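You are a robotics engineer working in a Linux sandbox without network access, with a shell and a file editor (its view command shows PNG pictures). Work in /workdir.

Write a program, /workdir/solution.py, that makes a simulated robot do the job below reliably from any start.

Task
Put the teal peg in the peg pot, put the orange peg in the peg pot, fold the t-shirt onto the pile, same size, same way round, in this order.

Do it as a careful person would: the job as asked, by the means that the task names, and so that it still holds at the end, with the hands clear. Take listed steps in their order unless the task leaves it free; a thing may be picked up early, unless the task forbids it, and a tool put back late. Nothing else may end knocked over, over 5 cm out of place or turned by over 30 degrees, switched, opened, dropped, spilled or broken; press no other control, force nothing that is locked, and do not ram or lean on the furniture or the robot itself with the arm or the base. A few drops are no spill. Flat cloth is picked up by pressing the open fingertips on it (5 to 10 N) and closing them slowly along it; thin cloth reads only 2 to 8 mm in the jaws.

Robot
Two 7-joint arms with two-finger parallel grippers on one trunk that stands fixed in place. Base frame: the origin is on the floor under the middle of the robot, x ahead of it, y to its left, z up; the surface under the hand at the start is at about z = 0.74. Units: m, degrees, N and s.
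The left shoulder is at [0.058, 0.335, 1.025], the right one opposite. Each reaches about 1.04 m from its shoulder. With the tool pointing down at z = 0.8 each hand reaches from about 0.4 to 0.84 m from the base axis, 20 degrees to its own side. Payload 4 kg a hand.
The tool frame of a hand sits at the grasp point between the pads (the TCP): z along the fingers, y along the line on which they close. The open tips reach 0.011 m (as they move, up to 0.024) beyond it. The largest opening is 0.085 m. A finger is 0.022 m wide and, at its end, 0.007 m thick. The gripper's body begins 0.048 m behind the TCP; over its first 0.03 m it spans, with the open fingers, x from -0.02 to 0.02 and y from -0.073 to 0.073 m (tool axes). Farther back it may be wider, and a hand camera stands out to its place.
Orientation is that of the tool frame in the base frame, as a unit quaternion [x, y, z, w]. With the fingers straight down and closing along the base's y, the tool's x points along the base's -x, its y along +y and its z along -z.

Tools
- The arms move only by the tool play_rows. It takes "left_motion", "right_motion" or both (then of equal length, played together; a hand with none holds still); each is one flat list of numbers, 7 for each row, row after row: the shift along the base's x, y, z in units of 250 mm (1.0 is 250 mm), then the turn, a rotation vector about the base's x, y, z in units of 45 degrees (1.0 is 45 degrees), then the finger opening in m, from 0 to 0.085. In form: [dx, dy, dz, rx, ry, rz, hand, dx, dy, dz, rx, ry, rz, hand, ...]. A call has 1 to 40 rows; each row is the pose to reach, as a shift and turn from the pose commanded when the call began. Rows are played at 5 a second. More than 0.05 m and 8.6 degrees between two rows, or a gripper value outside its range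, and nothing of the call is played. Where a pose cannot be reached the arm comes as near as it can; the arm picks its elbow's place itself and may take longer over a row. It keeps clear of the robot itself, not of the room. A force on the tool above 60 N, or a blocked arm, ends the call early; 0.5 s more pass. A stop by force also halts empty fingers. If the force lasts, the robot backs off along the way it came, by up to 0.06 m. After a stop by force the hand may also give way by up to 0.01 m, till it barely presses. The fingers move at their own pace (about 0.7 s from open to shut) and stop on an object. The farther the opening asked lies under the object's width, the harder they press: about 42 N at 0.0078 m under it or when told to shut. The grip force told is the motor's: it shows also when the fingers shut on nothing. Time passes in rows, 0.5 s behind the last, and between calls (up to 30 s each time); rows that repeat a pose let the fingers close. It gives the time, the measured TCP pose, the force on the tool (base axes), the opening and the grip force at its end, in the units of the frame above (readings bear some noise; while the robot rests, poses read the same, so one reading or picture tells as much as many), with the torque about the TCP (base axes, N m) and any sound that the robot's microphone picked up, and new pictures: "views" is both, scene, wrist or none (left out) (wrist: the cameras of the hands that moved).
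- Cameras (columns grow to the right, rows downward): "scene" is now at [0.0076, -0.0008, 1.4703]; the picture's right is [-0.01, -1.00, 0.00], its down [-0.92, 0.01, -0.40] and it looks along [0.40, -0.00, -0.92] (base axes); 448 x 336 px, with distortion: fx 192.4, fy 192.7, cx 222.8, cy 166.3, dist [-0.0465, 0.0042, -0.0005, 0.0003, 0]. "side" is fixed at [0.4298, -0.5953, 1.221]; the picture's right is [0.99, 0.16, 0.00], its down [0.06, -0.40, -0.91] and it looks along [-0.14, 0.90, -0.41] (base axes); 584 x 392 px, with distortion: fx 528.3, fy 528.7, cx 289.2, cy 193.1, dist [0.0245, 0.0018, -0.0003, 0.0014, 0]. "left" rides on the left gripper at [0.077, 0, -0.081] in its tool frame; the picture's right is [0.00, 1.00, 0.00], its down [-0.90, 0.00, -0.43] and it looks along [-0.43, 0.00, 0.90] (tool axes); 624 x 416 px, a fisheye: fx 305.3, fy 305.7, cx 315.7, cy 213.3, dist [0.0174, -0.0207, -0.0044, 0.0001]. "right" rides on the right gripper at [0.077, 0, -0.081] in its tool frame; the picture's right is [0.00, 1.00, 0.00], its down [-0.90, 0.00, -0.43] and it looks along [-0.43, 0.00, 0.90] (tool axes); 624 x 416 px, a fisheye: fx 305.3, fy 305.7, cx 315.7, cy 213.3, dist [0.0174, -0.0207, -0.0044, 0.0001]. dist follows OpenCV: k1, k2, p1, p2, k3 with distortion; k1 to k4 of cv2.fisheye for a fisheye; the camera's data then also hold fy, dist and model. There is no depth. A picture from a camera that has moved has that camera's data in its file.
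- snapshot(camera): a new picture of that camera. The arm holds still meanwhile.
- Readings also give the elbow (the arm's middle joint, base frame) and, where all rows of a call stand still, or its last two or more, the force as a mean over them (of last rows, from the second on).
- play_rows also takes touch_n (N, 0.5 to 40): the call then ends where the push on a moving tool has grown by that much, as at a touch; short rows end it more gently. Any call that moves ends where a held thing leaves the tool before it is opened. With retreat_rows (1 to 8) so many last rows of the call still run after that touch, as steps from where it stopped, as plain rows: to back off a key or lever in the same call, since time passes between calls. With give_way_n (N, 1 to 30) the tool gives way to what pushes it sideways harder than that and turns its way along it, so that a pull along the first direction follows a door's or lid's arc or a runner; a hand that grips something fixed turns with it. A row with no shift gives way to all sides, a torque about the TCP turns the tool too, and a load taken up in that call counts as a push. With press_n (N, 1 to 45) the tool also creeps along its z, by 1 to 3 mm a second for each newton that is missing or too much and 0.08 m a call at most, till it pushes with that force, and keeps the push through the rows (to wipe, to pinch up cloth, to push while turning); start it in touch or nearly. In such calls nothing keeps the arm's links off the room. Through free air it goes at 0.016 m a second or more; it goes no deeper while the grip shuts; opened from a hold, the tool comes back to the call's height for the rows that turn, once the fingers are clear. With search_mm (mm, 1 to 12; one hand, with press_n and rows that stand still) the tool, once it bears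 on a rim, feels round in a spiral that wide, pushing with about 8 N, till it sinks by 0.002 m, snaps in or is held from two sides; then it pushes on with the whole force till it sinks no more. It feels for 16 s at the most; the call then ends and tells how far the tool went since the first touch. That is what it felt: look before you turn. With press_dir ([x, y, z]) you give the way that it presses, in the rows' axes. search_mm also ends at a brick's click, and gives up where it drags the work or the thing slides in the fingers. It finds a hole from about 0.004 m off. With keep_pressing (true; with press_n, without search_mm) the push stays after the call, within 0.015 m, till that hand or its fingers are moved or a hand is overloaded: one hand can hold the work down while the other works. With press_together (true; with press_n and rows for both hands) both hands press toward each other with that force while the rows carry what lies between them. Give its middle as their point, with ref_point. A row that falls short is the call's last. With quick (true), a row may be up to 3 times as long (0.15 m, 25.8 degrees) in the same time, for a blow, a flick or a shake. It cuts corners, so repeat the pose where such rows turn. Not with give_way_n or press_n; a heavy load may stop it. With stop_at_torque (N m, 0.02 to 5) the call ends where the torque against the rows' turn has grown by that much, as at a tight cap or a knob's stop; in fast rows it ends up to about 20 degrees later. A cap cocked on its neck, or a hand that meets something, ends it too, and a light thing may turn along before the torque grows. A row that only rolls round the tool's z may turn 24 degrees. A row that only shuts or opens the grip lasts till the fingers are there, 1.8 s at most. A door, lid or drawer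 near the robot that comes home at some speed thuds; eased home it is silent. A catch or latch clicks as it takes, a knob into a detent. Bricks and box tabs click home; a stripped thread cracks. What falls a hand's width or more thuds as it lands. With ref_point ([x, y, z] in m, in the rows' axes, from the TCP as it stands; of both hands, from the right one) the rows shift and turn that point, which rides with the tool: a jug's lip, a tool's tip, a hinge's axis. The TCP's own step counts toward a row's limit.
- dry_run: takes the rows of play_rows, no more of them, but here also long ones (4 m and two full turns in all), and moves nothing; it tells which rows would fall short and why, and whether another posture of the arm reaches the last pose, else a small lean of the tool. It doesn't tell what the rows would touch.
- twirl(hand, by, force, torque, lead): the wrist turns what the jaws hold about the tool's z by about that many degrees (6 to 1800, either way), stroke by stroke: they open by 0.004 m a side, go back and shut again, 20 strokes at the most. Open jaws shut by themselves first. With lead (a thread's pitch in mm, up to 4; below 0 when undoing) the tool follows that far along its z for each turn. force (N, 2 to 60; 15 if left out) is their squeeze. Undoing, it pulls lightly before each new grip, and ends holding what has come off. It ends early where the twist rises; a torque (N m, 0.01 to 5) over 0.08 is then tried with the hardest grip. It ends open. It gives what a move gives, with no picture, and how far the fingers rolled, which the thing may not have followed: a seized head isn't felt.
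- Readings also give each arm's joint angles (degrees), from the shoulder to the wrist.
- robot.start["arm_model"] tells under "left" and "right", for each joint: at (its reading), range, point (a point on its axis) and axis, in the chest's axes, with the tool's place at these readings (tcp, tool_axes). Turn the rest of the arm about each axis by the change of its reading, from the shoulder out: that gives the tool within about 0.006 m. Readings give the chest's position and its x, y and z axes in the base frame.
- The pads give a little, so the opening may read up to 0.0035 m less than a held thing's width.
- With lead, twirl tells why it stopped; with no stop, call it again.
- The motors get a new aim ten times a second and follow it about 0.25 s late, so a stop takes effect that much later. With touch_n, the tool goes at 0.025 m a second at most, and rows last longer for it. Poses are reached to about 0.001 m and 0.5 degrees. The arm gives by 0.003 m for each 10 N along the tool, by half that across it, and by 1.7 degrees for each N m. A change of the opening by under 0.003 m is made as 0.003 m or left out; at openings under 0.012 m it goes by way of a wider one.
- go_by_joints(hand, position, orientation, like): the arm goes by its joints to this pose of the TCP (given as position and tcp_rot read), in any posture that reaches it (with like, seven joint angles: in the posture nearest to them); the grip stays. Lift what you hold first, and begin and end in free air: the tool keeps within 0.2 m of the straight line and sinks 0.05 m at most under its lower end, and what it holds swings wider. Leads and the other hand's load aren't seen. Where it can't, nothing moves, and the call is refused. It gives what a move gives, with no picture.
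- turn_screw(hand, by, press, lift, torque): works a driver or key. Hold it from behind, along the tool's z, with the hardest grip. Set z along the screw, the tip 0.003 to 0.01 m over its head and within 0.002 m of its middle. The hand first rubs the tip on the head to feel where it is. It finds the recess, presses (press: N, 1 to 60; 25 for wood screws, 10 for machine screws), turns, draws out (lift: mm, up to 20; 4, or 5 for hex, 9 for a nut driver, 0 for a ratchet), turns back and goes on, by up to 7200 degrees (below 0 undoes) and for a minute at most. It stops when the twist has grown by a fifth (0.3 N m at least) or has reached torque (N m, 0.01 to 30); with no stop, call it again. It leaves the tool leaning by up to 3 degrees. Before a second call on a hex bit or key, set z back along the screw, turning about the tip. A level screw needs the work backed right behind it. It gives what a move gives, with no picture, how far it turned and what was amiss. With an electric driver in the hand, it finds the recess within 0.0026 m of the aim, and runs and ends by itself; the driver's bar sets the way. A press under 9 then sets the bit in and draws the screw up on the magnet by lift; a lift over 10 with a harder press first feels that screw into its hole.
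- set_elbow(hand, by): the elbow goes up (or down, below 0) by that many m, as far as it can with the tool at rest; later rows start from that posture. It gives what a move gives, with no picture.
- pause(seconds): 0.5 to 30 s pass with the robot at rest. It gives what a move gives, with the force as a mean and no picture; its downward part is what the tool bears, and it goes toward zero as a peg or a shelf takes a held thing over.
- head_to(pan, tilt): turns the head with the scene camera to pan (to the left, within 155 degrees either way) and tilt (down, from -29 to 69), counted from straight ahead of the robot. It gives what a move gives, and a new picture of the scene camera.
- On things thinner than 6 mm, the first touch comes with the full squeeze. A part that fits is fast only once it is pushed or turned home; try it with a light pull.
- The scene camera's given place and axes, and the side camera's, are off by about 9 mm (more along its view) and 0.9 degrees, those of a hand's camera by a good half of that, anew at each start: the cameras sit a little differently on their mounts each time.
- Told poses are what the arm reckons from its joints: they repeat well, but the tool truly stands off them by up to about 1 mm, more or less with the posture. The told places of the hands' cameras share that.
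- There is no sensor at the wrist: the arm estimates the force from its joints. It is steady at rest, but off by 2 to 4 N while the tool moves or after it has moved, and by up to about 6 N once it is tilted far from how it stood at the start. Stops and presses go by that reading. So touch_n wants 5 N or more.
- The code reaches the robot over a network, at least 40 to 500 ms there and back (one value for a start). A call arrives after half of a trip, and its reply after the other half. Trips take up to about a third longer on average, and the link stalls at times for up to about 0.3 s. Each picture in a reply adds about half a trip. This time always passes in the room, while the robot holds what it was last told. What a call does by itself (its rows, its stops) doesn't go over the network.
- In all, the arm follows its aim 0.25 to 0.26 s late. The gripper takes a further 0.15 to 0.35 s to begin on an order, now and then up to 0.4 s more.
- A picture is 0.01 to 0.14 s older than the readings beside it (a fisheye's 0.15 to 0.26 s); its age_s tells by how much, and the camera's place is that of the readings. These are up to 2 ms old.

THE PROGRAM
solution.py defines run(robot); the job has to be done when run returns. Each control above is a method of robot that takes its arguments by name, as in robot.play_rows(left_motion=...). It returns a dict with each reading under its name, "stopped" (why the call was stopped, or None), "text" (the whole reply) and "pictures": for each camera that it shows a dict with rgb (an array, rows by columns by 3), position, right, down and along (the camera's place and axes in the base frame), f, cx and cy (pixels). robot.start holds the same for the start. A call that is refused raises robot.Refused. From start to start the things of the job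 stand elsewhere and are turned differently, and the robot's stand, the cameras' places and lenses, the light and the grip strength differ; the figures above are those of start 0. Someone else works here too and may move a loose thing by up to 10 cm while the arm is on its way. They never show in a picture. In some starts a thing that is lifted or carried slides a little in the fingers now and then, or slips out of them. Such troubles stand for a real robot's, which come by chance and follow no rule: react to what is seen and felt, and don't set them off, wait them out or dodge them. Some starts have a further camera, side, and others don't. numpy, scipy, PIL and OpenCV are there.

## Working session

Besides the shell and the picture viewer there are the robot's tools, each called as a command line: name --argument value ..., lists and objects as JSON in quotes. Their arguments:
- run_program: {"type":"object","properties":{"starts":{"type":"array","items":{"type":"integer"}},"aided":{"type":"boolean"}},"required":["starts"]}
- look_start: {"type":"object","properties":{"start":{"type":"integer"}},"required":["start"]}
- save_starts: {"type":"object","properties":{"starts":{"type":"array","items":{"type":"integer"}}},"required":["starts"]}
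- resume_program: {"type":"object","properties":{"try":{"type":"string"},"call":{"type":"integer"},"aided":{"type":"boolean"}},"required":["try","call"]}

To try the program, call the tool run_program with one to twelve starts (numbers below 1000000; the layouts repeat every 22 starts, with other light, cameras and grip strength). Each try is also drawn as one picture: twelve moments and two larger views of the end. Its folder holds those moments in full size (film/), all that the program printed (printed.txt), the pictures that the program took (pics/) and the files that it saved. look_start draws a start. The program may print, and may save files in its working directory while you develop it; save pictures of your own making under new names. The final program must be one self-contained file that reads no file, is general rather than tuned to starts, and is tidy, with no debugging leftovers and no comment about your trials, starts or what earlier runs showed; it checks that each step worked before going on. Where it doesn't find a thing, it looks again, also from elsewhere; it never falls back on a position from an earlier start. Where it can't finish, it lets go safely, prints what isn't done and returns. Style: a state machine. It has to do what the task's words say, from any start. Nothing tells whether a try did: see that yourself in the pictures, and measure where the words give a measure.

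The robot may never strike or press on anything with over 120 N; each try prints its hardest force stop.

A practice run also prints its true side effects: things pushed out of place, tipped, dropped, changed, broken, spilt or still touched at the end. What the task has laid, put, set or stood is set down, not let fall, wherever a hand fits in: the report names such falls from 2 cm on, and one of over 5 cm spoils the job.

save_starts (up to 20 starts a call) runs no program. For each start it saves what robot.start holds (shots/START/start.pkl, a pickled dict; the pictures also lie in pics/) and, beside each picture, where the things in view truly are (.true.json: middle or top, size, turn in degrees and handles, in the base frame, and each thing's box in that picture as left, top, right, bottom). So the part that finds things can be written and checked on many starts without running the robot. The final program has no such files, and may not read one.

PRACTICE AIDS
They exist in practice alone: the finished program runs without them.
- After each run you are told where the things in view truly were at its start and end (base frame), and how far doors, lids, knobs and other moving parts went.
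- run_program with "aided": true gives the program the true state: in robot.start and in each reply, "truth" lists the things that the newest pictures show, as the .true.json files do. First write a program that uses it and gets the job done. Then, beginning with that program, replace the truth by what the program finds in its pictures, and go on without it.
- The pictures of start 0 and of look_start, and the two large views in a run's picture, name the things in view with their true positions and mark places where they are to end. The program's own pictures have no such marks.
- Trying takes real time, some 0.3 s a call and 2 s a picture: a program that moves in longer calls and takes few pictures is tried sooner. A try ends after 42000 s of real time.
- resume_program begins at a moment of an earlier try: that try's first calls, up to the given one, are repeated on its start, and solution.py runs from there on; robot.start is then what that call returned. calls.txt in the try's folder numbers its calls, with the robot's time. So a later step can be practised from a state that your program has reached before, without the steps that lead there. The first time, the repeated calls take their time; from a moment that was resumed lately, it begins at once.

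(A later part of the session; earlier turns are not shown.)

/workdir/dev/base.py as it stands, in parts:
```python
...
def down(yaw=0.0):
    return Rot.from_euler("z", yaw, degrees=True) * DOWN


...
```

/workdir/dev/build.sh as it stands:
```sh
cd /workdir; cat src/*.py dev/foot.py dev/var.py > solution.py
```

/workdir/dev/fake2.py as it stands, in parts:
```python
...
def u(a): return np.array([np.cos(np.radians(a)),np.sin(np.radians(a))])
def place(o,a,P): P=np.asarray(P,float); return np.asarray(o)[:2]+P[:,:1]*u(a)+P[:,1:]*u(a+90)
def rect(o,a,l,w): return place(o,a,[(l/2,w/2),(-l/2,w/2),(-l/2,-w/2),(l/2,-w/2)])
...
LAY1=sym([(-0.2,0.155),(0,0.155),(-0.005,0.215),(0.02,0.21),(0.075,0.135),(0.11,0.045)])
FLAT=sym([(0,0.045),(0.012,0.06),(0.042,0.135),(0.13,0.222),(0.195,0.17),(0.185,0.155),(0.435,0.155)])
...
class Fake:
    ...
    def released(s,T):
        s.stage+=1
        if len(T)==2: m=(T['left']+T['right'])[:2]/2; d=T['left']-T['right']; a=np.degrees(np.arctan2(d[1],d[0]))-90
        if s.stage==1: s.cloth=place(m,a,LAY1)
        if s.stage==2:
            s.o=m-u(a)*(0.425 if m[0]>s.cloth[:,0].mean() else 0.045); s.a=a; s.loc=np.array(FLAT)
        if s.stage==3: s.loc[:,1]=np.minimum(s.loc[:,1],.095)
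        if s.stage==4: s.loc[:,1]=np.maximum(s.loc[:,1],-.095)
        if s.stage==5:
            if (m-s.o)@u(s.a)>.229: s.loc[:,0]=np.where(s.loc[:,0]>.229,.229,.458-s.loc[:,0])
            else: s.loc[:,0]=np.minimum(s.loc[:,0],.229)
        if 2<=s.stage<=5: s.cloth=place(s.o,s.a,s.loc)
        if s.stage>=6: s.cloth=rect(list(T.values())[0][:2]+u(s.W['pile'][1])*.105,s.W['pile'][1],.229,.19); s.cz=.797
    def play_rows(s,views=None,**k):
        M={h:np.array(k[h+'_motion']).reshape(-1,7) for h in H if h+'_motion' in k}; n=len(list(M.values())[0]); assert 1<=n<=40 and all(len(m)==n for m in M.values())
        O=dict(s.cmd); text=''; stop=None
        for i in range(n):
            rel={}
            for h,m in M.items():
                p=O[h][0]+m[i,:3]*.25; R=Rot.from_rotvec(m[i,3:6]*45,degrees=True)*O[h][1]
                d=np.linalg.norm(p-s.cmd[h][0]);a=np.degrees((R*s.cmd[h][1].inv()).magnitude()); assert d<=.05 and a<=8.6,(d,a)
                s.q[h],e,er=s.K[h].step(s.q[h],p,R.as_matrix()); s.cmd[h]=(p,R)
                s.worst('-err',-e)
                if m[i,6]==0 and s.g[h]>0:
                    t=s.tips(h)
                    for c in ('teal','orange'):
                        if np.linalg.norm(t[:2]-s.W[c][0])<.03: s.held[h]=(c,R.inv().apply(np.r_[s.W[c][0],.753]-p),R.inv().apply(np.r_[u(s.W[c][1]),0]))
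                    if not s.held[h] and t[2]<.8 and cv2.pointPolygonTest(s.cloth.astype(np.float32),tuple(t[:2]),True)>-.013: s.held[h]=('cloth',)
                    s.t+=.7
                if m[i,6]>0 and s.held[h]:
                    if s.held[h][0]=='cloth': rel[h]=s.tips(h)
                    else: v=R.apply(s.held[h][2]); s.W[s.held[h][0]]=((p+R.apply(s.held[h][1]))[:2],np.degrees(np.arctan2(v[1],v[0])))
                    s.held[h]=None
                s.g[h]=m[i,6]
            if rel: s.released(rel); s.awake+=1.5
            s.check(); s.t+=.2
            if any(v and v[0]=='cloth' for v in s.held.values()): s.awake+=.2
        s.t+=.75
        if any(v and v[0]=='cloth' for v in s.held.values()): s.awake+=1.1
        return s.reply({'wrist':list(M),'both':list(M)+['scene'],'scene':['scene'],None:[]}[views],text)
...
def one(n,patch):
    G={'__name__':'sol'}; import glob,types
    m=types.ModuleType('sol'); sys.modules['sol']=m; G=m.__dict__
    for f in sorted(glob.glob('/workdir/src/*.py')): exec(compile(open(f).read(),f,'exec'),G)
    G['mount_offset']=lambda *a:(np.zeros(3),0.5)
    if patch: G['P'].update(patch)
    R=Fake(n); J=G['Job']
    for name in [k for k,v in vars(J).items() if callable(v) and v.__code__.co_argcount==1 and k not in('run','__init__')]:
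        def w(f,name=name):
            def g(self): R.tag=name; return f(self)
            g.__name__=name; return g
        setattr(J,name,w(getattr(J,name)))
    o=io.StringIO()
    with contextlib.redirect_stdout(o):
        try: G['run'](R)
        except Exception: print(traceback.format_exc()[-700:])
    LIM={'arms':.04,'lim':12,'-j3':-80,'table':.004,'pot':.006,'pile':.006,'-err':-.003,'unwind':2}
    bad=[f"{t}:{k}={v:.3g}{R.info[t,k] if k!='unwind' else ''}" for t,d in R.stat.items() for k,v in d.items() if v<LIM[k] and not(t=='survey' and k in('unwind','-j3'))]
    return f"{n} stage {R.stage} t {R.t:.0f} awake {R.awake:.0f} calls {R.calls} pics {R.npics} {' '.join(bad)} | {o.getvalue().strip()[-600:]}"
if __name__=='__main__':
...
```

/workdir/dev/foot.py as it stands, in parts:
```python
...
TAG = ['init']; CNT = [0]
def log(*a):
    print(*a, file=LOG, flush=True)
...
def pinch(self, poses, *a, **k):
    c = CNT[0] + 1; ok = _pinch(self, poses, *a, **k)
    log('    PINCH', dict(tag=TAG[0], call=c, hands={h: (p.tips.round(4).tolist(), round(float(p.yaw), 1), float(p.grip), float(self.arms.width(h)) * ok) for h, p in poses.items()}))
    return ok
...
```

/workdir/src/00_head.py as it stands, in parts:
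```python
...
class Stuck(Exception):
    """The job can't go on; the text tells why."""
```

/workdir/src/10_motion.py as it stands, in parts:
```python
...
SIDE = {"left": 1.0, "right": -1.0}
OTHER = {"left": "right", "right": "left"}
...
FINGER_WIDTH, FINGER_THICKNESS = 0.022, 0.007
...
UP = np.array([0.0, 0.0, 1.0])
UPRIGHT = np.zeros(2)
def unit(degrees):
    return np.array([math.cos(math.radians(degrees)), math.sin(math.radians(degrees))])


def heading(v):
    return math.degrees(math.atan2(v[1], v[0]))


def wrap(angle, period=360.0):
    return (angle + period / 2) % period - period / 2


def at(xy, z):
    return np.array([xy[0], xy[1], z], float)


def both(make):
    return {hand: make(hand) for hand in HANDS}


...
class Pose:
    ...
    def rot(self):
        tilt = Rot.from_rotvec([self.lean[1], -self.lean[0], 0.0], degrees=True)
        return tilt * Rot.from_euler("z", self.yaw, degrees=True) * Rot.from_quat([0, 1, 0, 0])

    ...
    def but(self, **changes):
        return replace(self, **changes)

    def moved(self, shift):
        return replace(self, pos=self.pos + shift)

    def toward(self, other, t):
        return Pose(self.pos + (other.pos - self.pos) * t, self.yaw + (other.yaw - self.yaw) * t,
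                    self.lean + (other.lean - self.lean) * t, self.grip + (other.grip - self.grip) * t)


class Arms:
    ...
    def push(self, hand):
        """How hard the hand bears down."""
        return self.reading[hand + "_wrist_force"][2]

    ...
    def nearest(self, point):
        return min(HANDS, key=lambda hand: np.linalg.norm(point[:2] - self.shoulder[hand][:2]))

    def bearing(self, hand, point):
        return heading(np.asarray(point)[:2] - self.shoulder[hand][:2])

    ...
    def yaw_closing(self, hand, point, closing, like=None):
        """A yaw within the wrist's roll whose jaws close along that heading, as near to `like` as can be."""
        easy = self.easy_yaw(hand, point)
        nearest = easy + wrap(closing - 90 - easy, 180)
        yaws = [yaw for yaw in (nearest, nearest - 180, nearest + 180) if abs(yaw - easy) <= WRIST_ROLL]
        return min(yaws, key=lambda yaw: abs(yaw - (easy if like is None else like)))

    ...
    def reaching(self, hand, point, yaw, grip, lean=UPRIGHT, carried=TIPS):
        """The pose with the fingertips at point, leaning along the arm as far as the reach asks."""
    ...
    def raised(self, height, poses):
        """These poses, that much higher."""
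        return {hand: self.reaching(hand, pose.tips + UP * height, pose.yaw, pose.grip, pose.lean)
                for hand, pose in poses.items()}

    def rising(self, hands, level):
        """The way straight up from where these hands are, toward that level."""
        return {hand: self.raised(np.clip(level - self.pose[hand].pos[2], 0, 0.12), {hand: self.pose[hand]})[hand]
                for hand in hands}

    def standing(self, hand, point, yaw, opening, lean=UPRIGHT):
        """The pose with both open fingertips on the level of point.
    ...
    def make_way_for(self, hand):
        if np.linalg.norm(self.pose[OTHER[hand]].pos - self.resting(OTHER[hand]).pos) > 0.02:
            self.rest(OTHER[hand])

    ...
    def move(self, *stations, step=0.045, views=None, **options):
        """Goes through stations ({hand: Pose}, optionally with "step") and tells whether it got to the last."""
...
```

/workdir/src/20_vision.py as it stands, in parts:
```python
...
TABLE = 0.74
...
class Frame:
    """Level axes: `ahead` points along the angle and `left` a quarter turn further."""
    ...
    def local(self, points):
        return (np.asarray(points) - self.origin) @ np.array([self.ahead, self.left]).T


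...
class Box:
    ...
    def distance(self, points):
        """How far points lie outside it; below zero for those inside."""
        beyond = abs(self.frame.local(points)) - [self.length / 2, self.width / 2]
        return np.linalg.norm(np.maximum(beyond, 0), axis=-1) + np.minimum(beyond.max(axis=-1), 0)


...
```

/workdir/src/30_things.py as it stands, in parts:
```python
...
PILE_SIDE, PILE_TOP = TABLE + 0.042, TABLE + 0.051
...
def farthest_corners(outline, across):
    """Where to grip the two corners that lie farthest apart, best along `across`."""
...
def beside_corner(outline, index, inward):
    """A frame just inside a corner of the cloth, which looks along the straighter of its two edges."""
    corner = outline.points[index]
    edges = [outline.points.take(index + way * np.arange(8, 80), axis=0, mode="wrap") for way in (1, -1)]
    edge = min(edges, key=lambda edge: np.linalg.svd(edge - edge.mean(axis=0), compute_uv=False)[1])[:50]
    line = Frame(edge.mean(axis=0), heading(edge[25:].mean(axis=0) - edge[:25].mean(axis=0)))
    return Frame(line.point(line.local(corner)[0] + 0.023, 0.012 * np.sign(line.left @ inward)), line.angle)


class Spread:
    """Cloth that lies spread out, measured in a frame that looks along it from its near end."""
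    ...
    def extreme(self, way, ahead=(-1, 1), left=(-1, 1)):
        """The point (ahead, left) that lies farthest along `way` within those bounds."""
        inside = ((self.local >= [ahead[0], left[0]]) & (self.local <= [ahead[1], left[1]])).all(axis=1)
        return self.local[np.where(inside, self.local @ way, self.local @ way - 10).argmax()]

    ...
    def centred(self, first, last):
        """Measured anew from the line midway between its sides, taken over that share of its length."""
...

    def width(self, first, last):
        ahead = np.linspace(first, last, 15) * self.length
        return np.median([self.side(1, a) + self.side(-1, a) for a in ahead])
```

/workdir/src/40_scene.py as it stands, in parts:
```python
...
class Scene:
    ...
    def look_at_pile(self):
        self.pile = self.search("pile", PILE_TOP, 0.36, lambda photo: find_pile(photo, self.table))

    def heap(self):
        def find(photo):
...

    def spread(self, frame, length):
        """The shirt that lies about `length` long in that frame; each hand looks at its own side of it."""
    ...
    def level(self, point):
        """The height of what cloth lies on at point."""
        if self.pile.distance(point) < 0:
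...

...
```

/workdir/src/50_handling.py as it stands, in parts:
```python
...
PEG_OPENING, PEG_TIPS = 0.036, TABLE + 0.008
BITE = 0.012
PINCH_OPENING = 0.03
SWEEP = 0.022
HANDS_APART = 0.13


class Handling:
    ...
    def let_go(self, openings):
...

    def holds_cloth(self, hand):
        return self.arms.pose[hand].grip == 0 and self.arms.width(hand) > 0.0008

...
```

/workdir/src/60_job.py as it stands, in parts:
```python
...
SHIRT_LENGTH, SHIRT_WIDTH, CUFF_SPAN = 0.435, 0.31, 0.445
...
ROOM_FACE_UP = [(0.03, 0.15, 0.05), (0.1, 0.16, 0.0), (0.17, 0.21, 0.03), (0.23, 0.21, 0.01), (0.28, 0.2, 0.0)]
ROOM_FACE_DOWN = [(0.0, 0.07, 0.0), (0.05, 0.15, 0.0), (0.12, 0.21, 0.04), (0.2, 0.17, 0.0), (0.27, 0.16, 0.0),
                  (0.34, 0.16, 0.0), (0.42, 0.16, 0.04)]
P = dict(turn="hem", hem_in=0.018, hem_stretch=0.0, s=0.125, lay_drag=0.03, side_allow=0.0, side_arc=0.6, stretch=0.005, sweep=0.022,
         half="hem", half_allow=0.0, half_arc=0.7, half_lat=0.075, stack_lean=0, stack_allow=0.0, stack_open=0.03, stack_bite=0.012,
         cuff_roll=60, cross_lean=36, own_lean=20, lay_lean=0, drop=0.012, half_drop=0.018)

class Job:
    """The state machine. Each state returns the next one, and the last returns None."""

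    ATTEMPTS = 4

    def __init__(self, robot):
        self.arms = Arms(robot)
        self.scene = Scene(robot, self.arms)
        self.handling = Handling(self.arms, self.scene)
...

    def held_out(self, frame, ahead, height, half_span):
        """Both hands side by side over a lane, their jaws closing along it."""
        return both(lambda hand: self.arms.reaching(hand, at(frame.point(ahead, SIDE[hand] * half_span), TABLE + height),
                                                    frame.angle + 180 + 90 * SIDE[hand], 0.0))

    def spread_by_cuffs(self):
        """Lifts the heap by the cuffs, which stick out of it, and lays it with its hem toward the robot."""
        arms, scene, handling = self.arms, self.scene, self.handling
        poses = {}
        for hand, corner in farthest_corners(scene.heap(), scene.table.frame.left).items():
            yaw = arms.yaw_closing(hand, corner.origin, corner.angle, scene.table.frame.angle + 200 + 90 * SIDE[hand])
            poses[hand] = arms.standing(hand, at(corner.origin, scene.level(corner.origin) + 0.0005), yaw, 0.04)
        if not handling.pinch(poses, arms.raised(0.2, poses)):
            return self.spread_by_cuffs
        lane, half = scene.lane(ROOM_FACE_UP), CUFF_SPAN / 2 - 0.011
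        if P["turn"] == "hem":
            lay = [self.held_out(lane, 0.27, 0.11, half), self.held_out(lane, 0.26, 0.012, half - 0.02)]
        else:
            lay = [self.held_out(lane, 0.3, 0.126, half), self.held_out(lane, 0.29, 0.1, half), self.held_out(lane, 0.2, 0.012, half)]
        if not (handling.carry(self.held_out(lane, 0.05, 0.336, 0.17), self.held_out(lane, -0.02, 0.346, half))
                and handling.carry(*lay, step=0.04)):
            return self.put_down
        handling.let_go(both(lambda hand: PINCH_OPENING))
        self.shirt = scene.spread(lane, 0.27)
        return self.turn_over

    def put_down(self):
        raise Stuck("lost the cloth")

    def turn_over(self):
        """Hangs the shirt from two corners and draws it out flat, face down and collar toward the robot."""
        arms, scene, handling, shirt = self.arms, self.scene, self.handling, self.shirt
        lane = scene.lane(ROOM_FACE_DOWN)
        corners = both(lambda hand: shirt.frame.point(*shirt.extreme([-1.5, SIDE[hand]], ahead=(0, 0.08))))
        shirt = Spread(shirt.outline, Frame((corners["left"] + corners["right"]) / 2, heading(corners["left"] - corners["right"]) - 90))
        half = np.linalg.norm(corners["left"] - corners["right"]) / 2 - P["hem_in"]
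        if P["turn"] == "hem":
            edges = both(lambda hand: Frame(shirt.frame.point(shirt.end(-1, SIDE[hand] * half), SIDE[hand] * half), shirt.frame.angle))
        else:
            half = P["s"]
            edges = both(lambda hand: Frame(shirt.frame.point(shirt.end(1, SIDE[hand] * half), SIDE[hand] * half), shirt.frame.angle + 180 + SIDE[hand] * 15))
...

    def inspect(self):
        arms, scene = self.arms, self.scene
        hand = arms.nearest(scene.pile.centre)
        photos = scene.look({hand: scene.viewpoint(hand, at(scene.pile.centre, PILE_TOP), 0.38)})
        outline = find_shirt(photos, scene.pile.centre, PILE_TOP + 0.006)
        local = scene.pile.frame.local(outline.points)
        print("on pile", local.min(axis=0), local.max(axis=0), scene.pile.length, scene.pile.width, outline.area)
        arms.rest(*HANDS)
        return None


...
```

View /workdir/tmp/a.png

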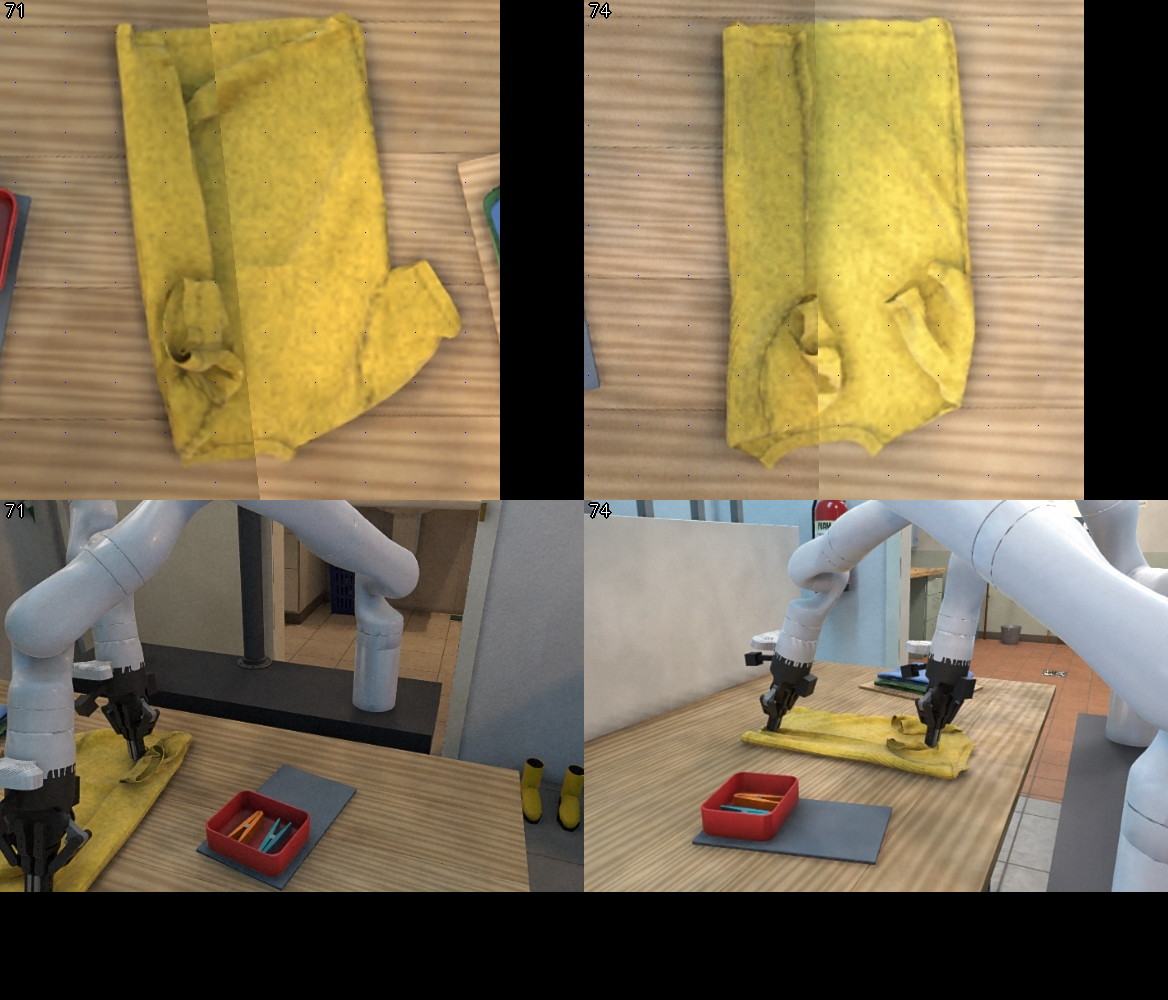

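```bash
cd /workdir; python3 - <<'E'
s=open('src/50_handling.py').read()
a=s.index('    def holds_cloth(')
s=s[:a]+'''    def holds_cloth(self, hand, least=0.0003):
        return self.arms.pose[hand].grip == 0 and self.arms.width(hand) > least

    def at_edge(self, hand, edge, like=None, lean=UPRIGHT, bite=None, opening=None):
        """The grip that closes across an edge; `edge` is a frame on it that looks into the cloth."""
        bite, opening = bite or P["bite"], opening or P["opening"]
        point = edge.point(bite - opening / 2, 0)
        yaw = self.arms.yaw_closing(hand, point, edge.angle, like)
        return Grip(self.arms.standing(hand, at(point, self.scene.level(edge.origin) - 0.001), yaw, opening, lean), edge.ahead)

    def has_room(self, poses):
        """Whether the hands stay clear of each other, and their fingers of the pot."""
        tips = [pose.tips[:2] for pose in poses.values()]
        if len(tips) > 1 and np.linalg.norm(tips[0] - tips[1]) < HANDS_APART:
            return False
        fingers = [pose.tips + pose.rot.apply([x * FINGER_WIDTH / 2, y * (pose.grip / 2 + 0.02), -z * 0.045])
                   for pose in poses.values() for x in (-1, 1) for y in (-1, 0, 1) for z in (0, 1)]
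        return self.scene.pot.distance(np.array(fingers)[:, :2]).min() > 0.002

    def pinch(self, grips, *approach, least=0.0012):
        """Presses the open fingertips on the cloth and shuts them; a hand that stays empty tries farther in.

        Gives the grips as they were made, or None, with the hands open and lifted.
        """
        arms, grips = self.arms, dict(grips)
        poses = {hand: grip.pose for hand, grip in grips.items()}
        if not (self.has_room(poses) and arms.move(*approach or [arms.raised(0.11, poses)], arms.raised(0.03, poses))):
            return None
        idle = {hand: arms.push(hand) for hand in poses}
        for attempt in range(3):
            arms.move(arms.raised(0.006, poses), poses)
            pressing = {hand: pose.moved(UP * 0.0003 * max(arms.push(hand) - idle[hand] - PINCH_FORCE, -6))
                        for hand, pose in poses.items()}
            arms.move(pressing, {hand: pose.but(grip=0.0) for hand, pose in pressing.items()})
            log("    TRY", TAG[0], attempt, {hand: (self.arms.width(hand), round(arms.push(hand) - idle[hand])) for hand in poses})
            empty = [hand for hand in poses if not self.holds_cloth(hand, least)]
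            if not empty:
                return grips
            grips.update({hand: grips[hand].deeper() for hand in empty})
            poses = {hand: grips[hand].pose for hand in empty}
            arms.move({hand: arms.pose[hand].moved(UP * 0.008) for hand in empty}, arms.raised(0.015, poses))
        self.let_go({hand: PINCH_OPENING for hand in grips})
        return None

    def carry(self, *stations, step=0.045):
        """Takes pinched cloth through stations; tells whether it is still held at the last."""
        return self.arms.move(*stations, step=step) and all(self.holds_cloth(hand) for hand in stations[-1])

    def swing(self, ends, height):
        """Folds: takes pinched edges over in flat arcs, which leave the cloth slack, to these poses."""
        stations = []
        for phase in np.linspace(0, math.pi, 7)[1:-1]:
            station = {}
            for hand, end in ends.items():
                start = self.arms.pose[hand]
                pose = start.toward(end, (1 - math.cos(phase)) / 2)
                rise = height * np.linalg.norm(end.tips - start.tips) / 2 * math.sin(phase)
                station[hand] = self.arms.reaching(hand, pose.tips + UP * rise, pose.yaw, 0.0, pose.lean)
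            stations.append(station)
        return self.carry(*stations, ends, step=0.04)

    def release(self, onward):
        """Opens, and sweeps the edges that stood up in the jaws flat along the given ways."""
        opened = {hand: self.arms.pose[hand].but(grip=P["let"]) for hand in onward}
        swept = {hand: self.arms.reaching(hand, pose.tips + at(onward[hand] * P["sweep"], 0), pose.yaw, pose.grip, pose.lean)
                 for hand, pose in opened.items()}
        self.arms.move(opened, swept, self.arms.raised(0.05, swept))
'''
s=s.replace('''BITE = 0.012
PINCH_OPENING = 0.03
SWEEP = 0.022
HANDS_APART = 0.13
''','''PINCH_OPENING, PINCH_FORCE = 0.03, 8.0
HANDS_APART = 0.13


@dataclass(frozen=True, eq=False)
class Grip:
    """An open pose on cloth, and the way from there into the cloth."""
    pose: Pose
    inward: np.ndarray

    @property
    def taken(self):
        """The point of the cloth that will hang from the shut jaws."""
        return self.pose.tips[:2] + self.inward * self.pose.grip / 2

    def deeper(self):
        return replace(self, pose=self.pose.but(grip=self.pose.grip + 0.005).moved(at(self.inward * 0.005, 0)))
''')
open('src/50_handling.py','w').write(s)

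s=open('src/30_things.py').read()
s=s.replace('''    """A frame just inside a corner of the cloth, which looks along the straighter of its two edges."""''','''    """A frame on the straighter edge of a corner of the cloth, a little way from it, that looks into the cloth."""''')
s=s.replace("    return Frame(line.point(line.local(corner)[0] + 0.023, 0.012 * np.sign(line.left @ inward)), line.angle)","    return Frame(line.point(line.local(corner)[0] + 0.023, 0), line.angle + 90 * np.sign(line.left @ inward))")
open('src/30_things.py','w').write(s)

s=open('src/60_job.py').read()
a=s.index('P = dict('); b=s.index('class Job')
s=s[:a]+'''P = dict(bite=0.028, opening=0.03, let=0.03, sweep=0.03, hem_in=0.009, hem_stretch=0.004, relay=True, s=0.13, lay_drag=0.03, side_allow=0.0, side_arc=0.6, stretch=0.005,
         half="hem", half_allow=0.0, half_arc=0.7, half_lat=0.075, stack_lean=0, stack_allow=0.0, seq=False,
         cuff_roll=60, cross_lean=36, own_lean=20, drop=0.01, half_drop=0.016)


'''+s[b:]
a=s.index('    def held_out('); b=s.index('    def inspect')
s=s[:a]+'''    def held_out(self, frame, ahead, height, half_span):
        """Both hands side by side over a lane, their jaws closing along it."""
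        def pose(hand):
            yaw = self.arms.pose[hand].yaw
            return self.arms.reaching(hand, at(frame.point(ahead, SIDE[hand] * half_span), TABLE + height),
                                      yaw + wrap(frame.angle + 90 - yaw, 180), 0.0)
        return both(pose)

    def spread_by_cuffs(self):
        """Lifts the heap by the cuffs, which stick out of it, and lays it with its hem toward the robot."""
        arms, scene, handling = self.arms, self.scene, self.handling
        grips = {}
        for hand, edge in farthest_corners(scene.heap(), scene.table.frame.left).items():
            point = edge.point(0.012, 0)
            yaw = arms.yaw_closing(hand, point, edge.angle + 90, scene.table.frame.angle + 200 + 90 * SIDE[hand])
            grips[hand] = Grip(arms.standing(hand, at(point, scene.level(point) + 0.0005), yaw, 0.04), edge.ahead)
        if not handling.pinch(grips, arms.raised(0.2, both(lambda hand: grips[hand].pose))):
            return self.spread_by_cuffs
        lane, half = scene.lane(ROOM_FACE_UP), CUFF_SPAN / 2 - 0.011
        if not (handling.carry(self.held_out(lane, 0.05, 0.336, 0.17), self.held_out(lane, -0.02, 0.346, half))
                and handling.carry(self.held_out(lane, 0.27, 0.11, half), self.held_out(lane, 0.26, 0.012, half - 0.02), step=0.04)):
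            return self.put_down
        handling.let_go(both(lambda hand: PINCH_OPENING))
        self.shirt = scene.spread(lane, 0.27)
        return self.turn_over

    def put_down(self):
        raise Stuck("lost the cloth")

    def turn_over(self):
        """Hangs the shirt from the corners of its hem and draws it out, face down and collar toward the robot."""
        arms, scene, handling, shirt = self.arms, self.scene, self.handling, self.shirt
        lane = scene.lane(ROOM_FACE_DOWN)
        corners = both(lambda hand: shirt.frame.point(*shirt.extreme([-1.5, SIDE[hand]], ahead=(0, 0.08))))
        shirt = Spread(shirt.outline, Frame((corners["left"] + corners["right"]) / 2, heading(corners["left"] - corners["right"]) - 90))

        def grip(hand):
            side = SIDE[hand]
            end = shirt.end(-1, shirt.frame.local(corners[hand])[1] - side * 0.015)
            edge = Frame(shirt.frame.point(end, side * (shirt.side(side, end + 0.025) - P["hem_in"])), shirt.frame.angle)
            return handling.at_edge(hand, edge, shirt.frame.angle + 90)

        grips = handling.pinch(both(grip))
        if not grips:
            self.shirt = scene.spread(self.shirt.frame, self.shirt.length)
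            return self.turn_over
        half = np.linalg.norm(grips["left"].taken - grips["right"].taken) / 2 + P["hem_stretch"]
        end = SHIRT_LENGTH - P["bite"] + 0.012
        lift = both(lambda hand: arms.reaching(hand, arms.pose[hand].tips + at(shirt.frame.ahead * 0.04, 0.2), arms.pose[hand].yaw, 0.0))
        if not (handling.carry(lift, self.held_out(lane, 0.04, 0.42, half), self.held_out(lane, -P["lay_drag"], end + 0.025, half))
                and handling.carry(self.held_out(lane, end - 0.22, 0.23, half), self.held_out(lane, end - 0.03, 0.03, half),
                                   self.held_out(lane, end, 0.008, half))):
            return self.put_down
        handling.release(both(lambda hand: lane.ahead))
        self.shirt = scene.spread(lane, SHIRT_LENGTH).centred(0.52, 0.92)
        if not (self.shirt.length > 0.33 and self.shirt.width(0.52, 0.92) > 0.2):
            raise Stuck("not flat")
        return self.smooth_out if P["relay"] else self.fold_first_side

    def smooth_out(self):
        """Hangs the shirt from its shoulders and draws it out once more, still face down."""
        arms, scene, handling, shirt = self.arms, self.scene, self.handling, self.shirt
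        lane, half = scene.lane(ROOM_FACE_DOWN), P["s"]
        middle = shirt.neck()

        def grip(hand):
            left = middle + SIDE[hand] * half
            edge = Frame(shirt.frame.point(shirt.end(-1, left), left), shirt.frame.angle - SIDE[hand] * 8)
            return handling.at_edge(hand, edge, shirt.frame.angle + 90)

        grips = handling.pinch(both(grip))
        if not grips:
            self.shirt = scene.spread(shirt.frame, shirt.length).centred(0.52, 0.92)
            return self.smooth_out
        half = np.linalg.norm(both(lambda hand: arms.pose[hand].tips)["left"] - arms.pose["right"].tips) / 2 + 0.001
        held = 0.04 + P["bite"]
        hang = SHIRT_LENGTH - held + 0.03
        if not (handling.carry(self.held_out(lane, 0.15, 0.22, half), self.held_out(lane, 0.36, hang, half), self.held_out(lane, 0.5, hang + 0.01, half))
                and handling.carry(self.held_out(lane, held + 0.21, 0.22, half), self.held_out(lane, held + 0.02, 0.03, half),
                                   self.held_out(lane, held - 0.005, 0.008, half))):
            return self.put_down
        handling.release(both(lambda hand: -lane.ahead))
        self.shirt = scene.spread(lane, SHIRT_LENGTH).centred(0.52, 0.92)
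        return self.fold_first_side

    def fold_first_side(self):
        if not self.fold_side("left", self.scene.pile.width / 2):
            return self.fold_first_side
        return self.fold_second_side

    def fold_second_side(self):
        if not self.fold_side("right", self.scene.pile.width / 2):
            return self.fold_second_side
        self.shirt = self.shirt.centred(0.15, 0.9)
        return self.fold_across

    def fold_side(self, own, line):
        """Folds one side in at that distance from the middle, by the hem's corner and the cuff."""
        arms, handling, shirt = self.arms, self.handling, self.shirt
        side, across, frame = SIDE[own], OTHER[own], shirt.frame
        corner = shirt.extreme([1, side])[0] - 0.025
        cuff = shirt.extreme([-0.2, side], ahead=(0.08, 0.14))[0] - 0.015
        edges = {hand: Frame(frame.point(ahead, side * shirt.side(side, ahead)), frame.angle - side * turn)
                 for hand, ahead, turn in ((own, corner, 90), (across, cuff, 50))}
        reach_over = unit(arms.bearing(across, edges[across].origin)) * P["cross_lean"]
        grips = {own: handling.at_edge(own, edges[own], lean=frame.ahead * P["own_lean"]),
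                 across: handling.at_edge(across, edges[across], lean=reach_over)}
        poses = both(lambda hand: grips[hand].pose)
        apart = {own: arms.raised(0.16, poses)[own],
                 across: arms.reaching(across, at(frame.point(cuff, -side * 0.1), TABLE + 0.08), poses[across].yaw, PINCH_OPENING, poses[across].lean / 2)}
        if P["seq"]:
            arms.make_way_for(across)
            upright = handling.at_edge(across, edges[across], poses[across].yaw)
            first = handling.pinch({across: upright})
            if first:
                arms.move({across: arms.reaching(across, arms.pose[across].tips + UP * 0.012, poses[across].yaw, 0.0, poses[across].lean)})
                grips = handling.pinch({own: grips[own]}, {own: arms.raised(0.2, poses)[own]})
                if not grips:
                    handling.let_go({across: PINCH_OPENING})
            grips = first and grips and {**first, **grips}
        else:
            grips = handling.pinch(grips, apart, arms.raised(0.05, poses))
        held = False
        if grips:
            ends = {}
            for hand, grip in grips.items():
                ahead, left = frame.local(grip.taken)
                ahead += P["stretch"] * (1 if hand == own else -1)
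                point = at(frame.point(ahead, side * (2 * line + P["side_allow"]) - left), TABLE + P["drop"])
                yaw = poses[hand].yaw - (0 if hand == own else side * P["cuff_roll"])
                ends[hand] = arms.reaching(hand, point, yaw, 0.0, poses[hand].lean * (1 if hand == own else 0.3))
            held = handling.swing(ends, P["side_arc"])
            handling.release(both(lambda hand: -side * frame.left))
        arms.move({**arms.rising([own], 0.92), across: apart[across]})
        self.shirt = self.scene.spread(frame, shirt.length)
        return held

    def fold_across(self):
        """Folds the strip over to the length of those on the pile."""
        arms, handling, shirt = self.arms, self.handling, self.shirt
        frame, length = shirt.frame, self.scene.pile.length
        if P["half"] == "collar":
            way = 1
            spots = both(lambda hand: (shirt.end(-1, SIDE[hand] * P["half_lat"]), SIDE[hand] * P["half_lat"]))
            grips = both(lambda hand: handling.at_edge(hand, Frame(frame.point(*spots[hand]), frame.angle),
                                                       frame.angle + 180 + 90 * SIDE[hand], -SIDE[hand] * frame.left * 12))
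        else:
            way = -1
            spots = both(lambda hand: shirt.extreme([1, SIDE[hand]]) - [0.002, SIDE[hand] * 0.006])
            grips = both(lambda hand: handling.at_edge(hand, Frame(frame.point(*spots[hand]), frame.angle + 180 + SIDE[hand] * 40),
                                                       frame.angle + 180 - 50 * SIDE[hand], unit(frame.angle - 50 * SIDE[hand]) * 20))
        grips = handling.pinch(grips)
        held = False
        if grips:
            ends = both(lambda hand: arms.reaching(
                hand, at(frame.point(2 * length - frame.local(grips[hand].taken)[0] - way * P["half_allow"], frame.local(grips[hand].pose.tips[:2])[1]), TABLE + P["half_drop"]),
                grips[hand].pose.yaw, 0.0, grips[hand].pose.lean if way > 0 else -SIDE[hand] * frame.left * 14))
            held = handling.swing(ends, P["half_arc"])
            handling.release(both(lambda hand: way * frame.ahead))
        if not held:
            self.shirt = self.scene.spread(frame, shirt.length).centred(0.15, 0.9)
            return self.fold_across
        self.shirt = self.scene.spread(Frame(frame.point(length if way > 0 else 0, 0), frame.angle), length).centred(0.15, 0.8)
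        return self.stack

    def stack(self):
        """Hangs the folded shirt from the middle of its fold and draws it onto the pile, collar first."""
        arms, scene, handling, shirt = self.arms, self.scene, self.handling, self.shirt
        hand = arms.nearest(scene.pile.centre)
        scene.look_at_pile()
        pile, frame = scene.pile, shirt.frame
        way = 1 if P["half"] == "collar" else -1
        edge = Frame(frame.point(shirt.end(-way, 0), 0), frame.angle + 90 - 90 * way)
        grips = handling.pinch({hand: handling.at_edge(hand, edge, frame.angle + 180 + 90 * SIDE[hand], bite=P["bite"] + 0.004, opening=P["opening"] + 0.01)})
        if not grips:
            self.shirt = scene.spread(frame, shirt.length)
            return self.stack
        pose = grips[hand].pose
        yaw = pose.yaw + pile.frame.angle - frame.angle

        def over_pile(ahead, height, lean=0):
            point = at(pile.frame.point(ahead - pile.length / 2, 0), PILE_TOP + height)
            return {hand: arms.reaching(hand, point, yaw, 0.0, pile.frame.ahead * lean)}

        lift = [{hand: arms.reaching(hand, at(edge.point(ahead, 0), TABLE + height), pose.yaw, 0.0)}
                for ahead, height in ((0.04, 0.1), (0.14, 0.2), (0.18, 0.31))]
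        end = edge.local(grips[hand].taken)[0] + P["stack_allow"]
        if not (handling.carry(*lift, over_pile(0.27, 0.25))
                and handling.carry(over_pile(end + 0.12, 0.115, P["stack_lean"] / 2), over_pile(end + 0.02, 0.025, P["stack_lean"]),
                                   over_pile(end, 0.008, P["stack_lean"]), step=0.035)):
            return self.put_down
        handling.release({hand: -pile.frame.ahead})
        return self.inspect

'''+s[b:]
open('src/60_job.py','w').write(s)

s=open('src/30_things.py').read()
s=s.replace('''    def width(self, first, last):''','''    def neck(self):
        """How far to the left the middle of the near end lies, judged by the shoulders' slopes."""
        return np.median([(self.side(1, a) - self.side(-1, a)) / 2 for a in np.linspace(0.008, 0.045, 9)])

    def width(self, first, last):''')
open('src/30_things.py','w').write(s)

s=open('dev/foot.py').read()
s=s.replace("float(self.arms.width(h)) * ok) for h, p in poses.items()}))","float(self.arms.width(h)) * bool(ok)) for h, p in ((h, g.pose) for h, g in (ok or poses).items())}))")
open('dev/foot.py','w').write(s)
s=open('dev/fake2.py').read()
a=s.index("        s.stage+=1\n"); b=s.index("    def play_rows")
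s=s[:a]+'''        s.stage+=1
        if len(T)==2: m=(T['left']+T['right'])[:2]/2; d=T['left']-T['right']; a=np.degrees(np.arctan2(d[1],d[0]))-90
        t=s.tag
        if t=='spread_by_cuffs': s.cloth=place(m,a,LAY1); return
        if t in('turn_over','smooth_out'): s.o=m-u(a)*(0.41 if t=='turn_over' else 0.065); s.a=a; s.loc=np.array(FLAT)
        if t=='fold_first_side': s.loc[:,1]=np.minimum(s.loc[:,1],.095)
        if t=='fold_second_side': s.loc[:,1]=np.maximum(s.loc[:,1],-.095)
        if t=='fold_across':
            if (m-s.o)@u(s.a)>.229: s.loc[:,0]=np.where(s.loc[:,0]>.229,.229,.458-s.loc[:,0])
            else: s.loc[:,0]=np.minimum(s.loc[:,0],.229)
        if t=='stack': s.cloth=rect(list(T.values())[0][:2]+u(s.W['pile'][1])*.085,s.W['pile'][1],.229,.19); s.cz=.797
        else: s.cloth=place(s.o,s.a,s.loc)
'''+s[b:]
s=s.replace("    if patch: G['P'].update(patch)","    G['log']=lambda *a:None; G['TAG']=['']\n    if patch: G['P'].update(patch)")
s=s.replace("if k!='unwind' else ''}\" for t,d in R.stat.items() for k,v in d.items() if v<LIM[k] and not(t=='survey' and k in('unwind','-j3'))]","if k!='unwind' else ''}\" for t,d in R.stat.items() for k,v in d.items() if v<LIM[k] and k!='unwind' and not(t=='survey' and k in('unwind','-j3'))]")
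s=s.replace("{o.getvalue().strip()[-600:]}","{o.getvalue().strip()[-600:] if 'on pile' not in o.getvalue() else 'ok'}")
open('dev/fake2.py','w').write(s)
E
python3 dev/fake2.py "range(22)" "dict()" | cut -c1-330;  python3 dev/fake2.py "range(12,22)" "dict(seq=True,relay=False,half='collar')" | cut -c1-330
```

```text
0 stage 7 t 218 awake 63 calls 83 pics 23 spread_by_cuffs:-j3=-101(c33 [0.29 0.14 1.11] [ 0.29 -0.28  1.11]) turn_over:-j3=-94.1(c41 [0.28 0.09 1.21] [ 0.28 -0.21  1.21]) | ok
1 stage 7 t 221 awake 64 calls 83 pics 23  | ok
2 stage 7 t 222 awake 63 calls 83 pics 23  | ok
3 stage 7 t 222 awake 63 calls 83 pics 23 turn_over:lim=12(c41 [ 27  34 -68  52  36 105  10] [ -7  -1   3  82   0  99 -77]) fold_second_side:arms=0.0379(c59 [ 0.43 -0.42  0.81] [ 0.71 -0.36  0.82]) | ok
4 stage 7 t 223 awake 63 calls 83 pics 23  | ok
5 stage 7 t 221 awake 63 calls 82 pics 23 put_teal_peg:pot=0.00461(c14 [0.55 0.27 0.77] [ 0.35 -0.52  1.06]) spread_by_cuffs:-j3=-103(c32 [0.29 0.16 1.11] [ 0.3  -0.26  1.11]) turn_over:-j3=-95.4(c40 [0.28 0.11 1.21] [ 0.28 -0.2   1.21]) | ok
6 stage 7 t 225 awake 63 calls 84 pics 23 put_orange_peg:lim=5.1(c20 [  39   32  -12  139   45   25 -170] [-33   6   0  98   0  76   1]) | ok
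7 stage 7 t 222 awake 64 calls 83 pics 23  | ok
8 stage 7 t 223 awake 63 calls 83 pics 23  | ok
9 stage 7 t 224 awake 64 calls 83 pics 23  | ok
10 stage 7 t 223 awake 63 calls 83 pics 23  | ok
11 stage 7 t 226 awake 64 calls 83 pics 23  | ok
12 stage 7 t 231 awake 64 calls 83 pics 23  | ok
13 stage 7 t 223 awake 63 calls 83 pics 23  | ok
14 stage 0 t 58 awake 0 calls 28 pics 9  | Stuck: the right hand can't reach [0.82 0.35 0.74]
15 stage 7 t 225 awake 63 calls 83 pics 23  | ok
16 stage 7 t 223 awake 63 calls 83 pics 23  | ok
17 stage 7 t 227 awake 63 calls 83 pics 23  | ok
18 stage 7 t 226 awake 64 calls 83 pics 23 spread_by_cuffs:-j3=-82.1(c33 [0.3  0.02 1.11] [ 0.3  -0.4   1.11]) turn_over:lim=10.1(c41 [ 12  33 -82  60  37 107  13] [  9  -2   6  83   0  99 -93]) turn_over:-j3=-85.9(c41 [ 0.28 -0.01  1.21] [ 0.28 -0.31  1.21]) smooth_out:-j3=-87.2(c51 [ 0.35 -0.03  0.92] [ 0.35 -0.29  0.92]) | ok
19 stage 7 t 223 awake 64 calls 83 pics 23  | ok
20 stage 7 t 224 awake 64 calls 83 pics 23  | ok
21 stage 7 t 227 awake 63 calls 81 pics 23 spread_by_cuffs:arms=-0.0309(c31 [0.55 0.27 0.76] [0.7  0.17 0.76]) fold_second_side:arms=0.0305(c61 [0.52 0.15 0.83] [0.8  0.14 0.79]) | ok
12 stage 6 t 219 awake 72 calls 85 pics 21  | ok
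13 stage 6 t 211 awake 71 calls 85 pics 21  | ok
14 stage 0 t 58 awake 0 calls 28 pics 9  | Stuck: the right hand can't reach [0.82 0.35 0.74]
15 stage 6 t 223 awake 70 calls 87 pics 21  | ok
16 stage 6 t 218 awake 71 calls 85 pics 21  | ok
17 stage 6 t 224 awake 70 calls 86 pics 21  | ok
18 stage 6 t 224 awake 71 calls 87 pics 21 spread_by_cuffs:-j3=-82.1(c33 [0.3  0.02 1.11] [ 0.3  -0.4   1.11]) turn_over:lim=10.1(c41 [ 12  33 -82  60  37 107  13] [  9  -2   6  83   0  99 -93]) turn_over:-j3=-85.9(c41 [ 0.28 -0.01  1.21] [ 0.28 -0.31  1.21]) | ok
19 stage 6 t 220 awake 71 calls 86 pics 21  | ok
20 stage 6 t 213 awake 72 calls 85 pics 21  | ok
21 stage 6 t 228 awake 72 calls 85 pics 21 spread_by_cuffs:arms=-0.0309(c31 [0.55 0.27 0.76] [0.7  0.17 0.76]) fold_second_side:arms=0.0205(c65 [0.53 0.15 0.83] [0.81 0.14 0.79]) | ok
```

```bash
cd /workdir; ls; ls src dev runs | head -100; wc -l src/*.py dev/*.py
```

```text
dev
old
pics
runs
shots
solution.py
src
start0
tmp
dev:
base.py
build.sh
dbg.py
e1.py
e2.py
e3.py
fake.py
fake2.py
foot.py
kin.py
lib.py
looks.py
mont.py
pins.py
v1.py
v2.py
v3.py
var.py
vw.py

runs:
002_start1
004_start2
005_start2
005_start4
005_start6
005_start7
006_start0
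006_start13
006_start19
006_start2
006_start24
006_start28
006_start29
006_start30
006_start6
006_start7
006_start8
006_start9
007_start44
007_start45
007_start46
007_start47
007_start48
007_start49
007_start53
007_start55
007_start56
007_start62
007_start63
007_start65
008_start66
008_start67
008_start68
008_start69
008_start70
008_start71
008_start72
008_start73
008_start74
008_start75
008_start76
008_start77

src:
00_head.py
10_motion.py
20_vision.py
30_things.py
40_scene.py
50_handling.py
60_job.py
    17 src/00_head.py
   253 src/10_motion.py
   205 src/20_vision.py
   147 src/30_things.py
   166 src/40_scene.py
   143 src/50_handling.py
   275 src/60_job.py
   122 dev/base.py
    26 dev/dbg.py
    12 dev/e1.py
    27 dev/e2.py
    80 dev/e3.py
    30 dev/fake.py
   148 dev/fake2.py
    74 dev/foot.py
    31 dev/kin.py
    12 dev/lib.py
    39 dev/looks.py
    19 dev/mont.py
    27 dev/pins.py
    20 dev/v1.py
    24 dev/v2.py
    19 dev/v3.py
     5 dev/var.py
    16 dev/vw.py
  1937 total
```

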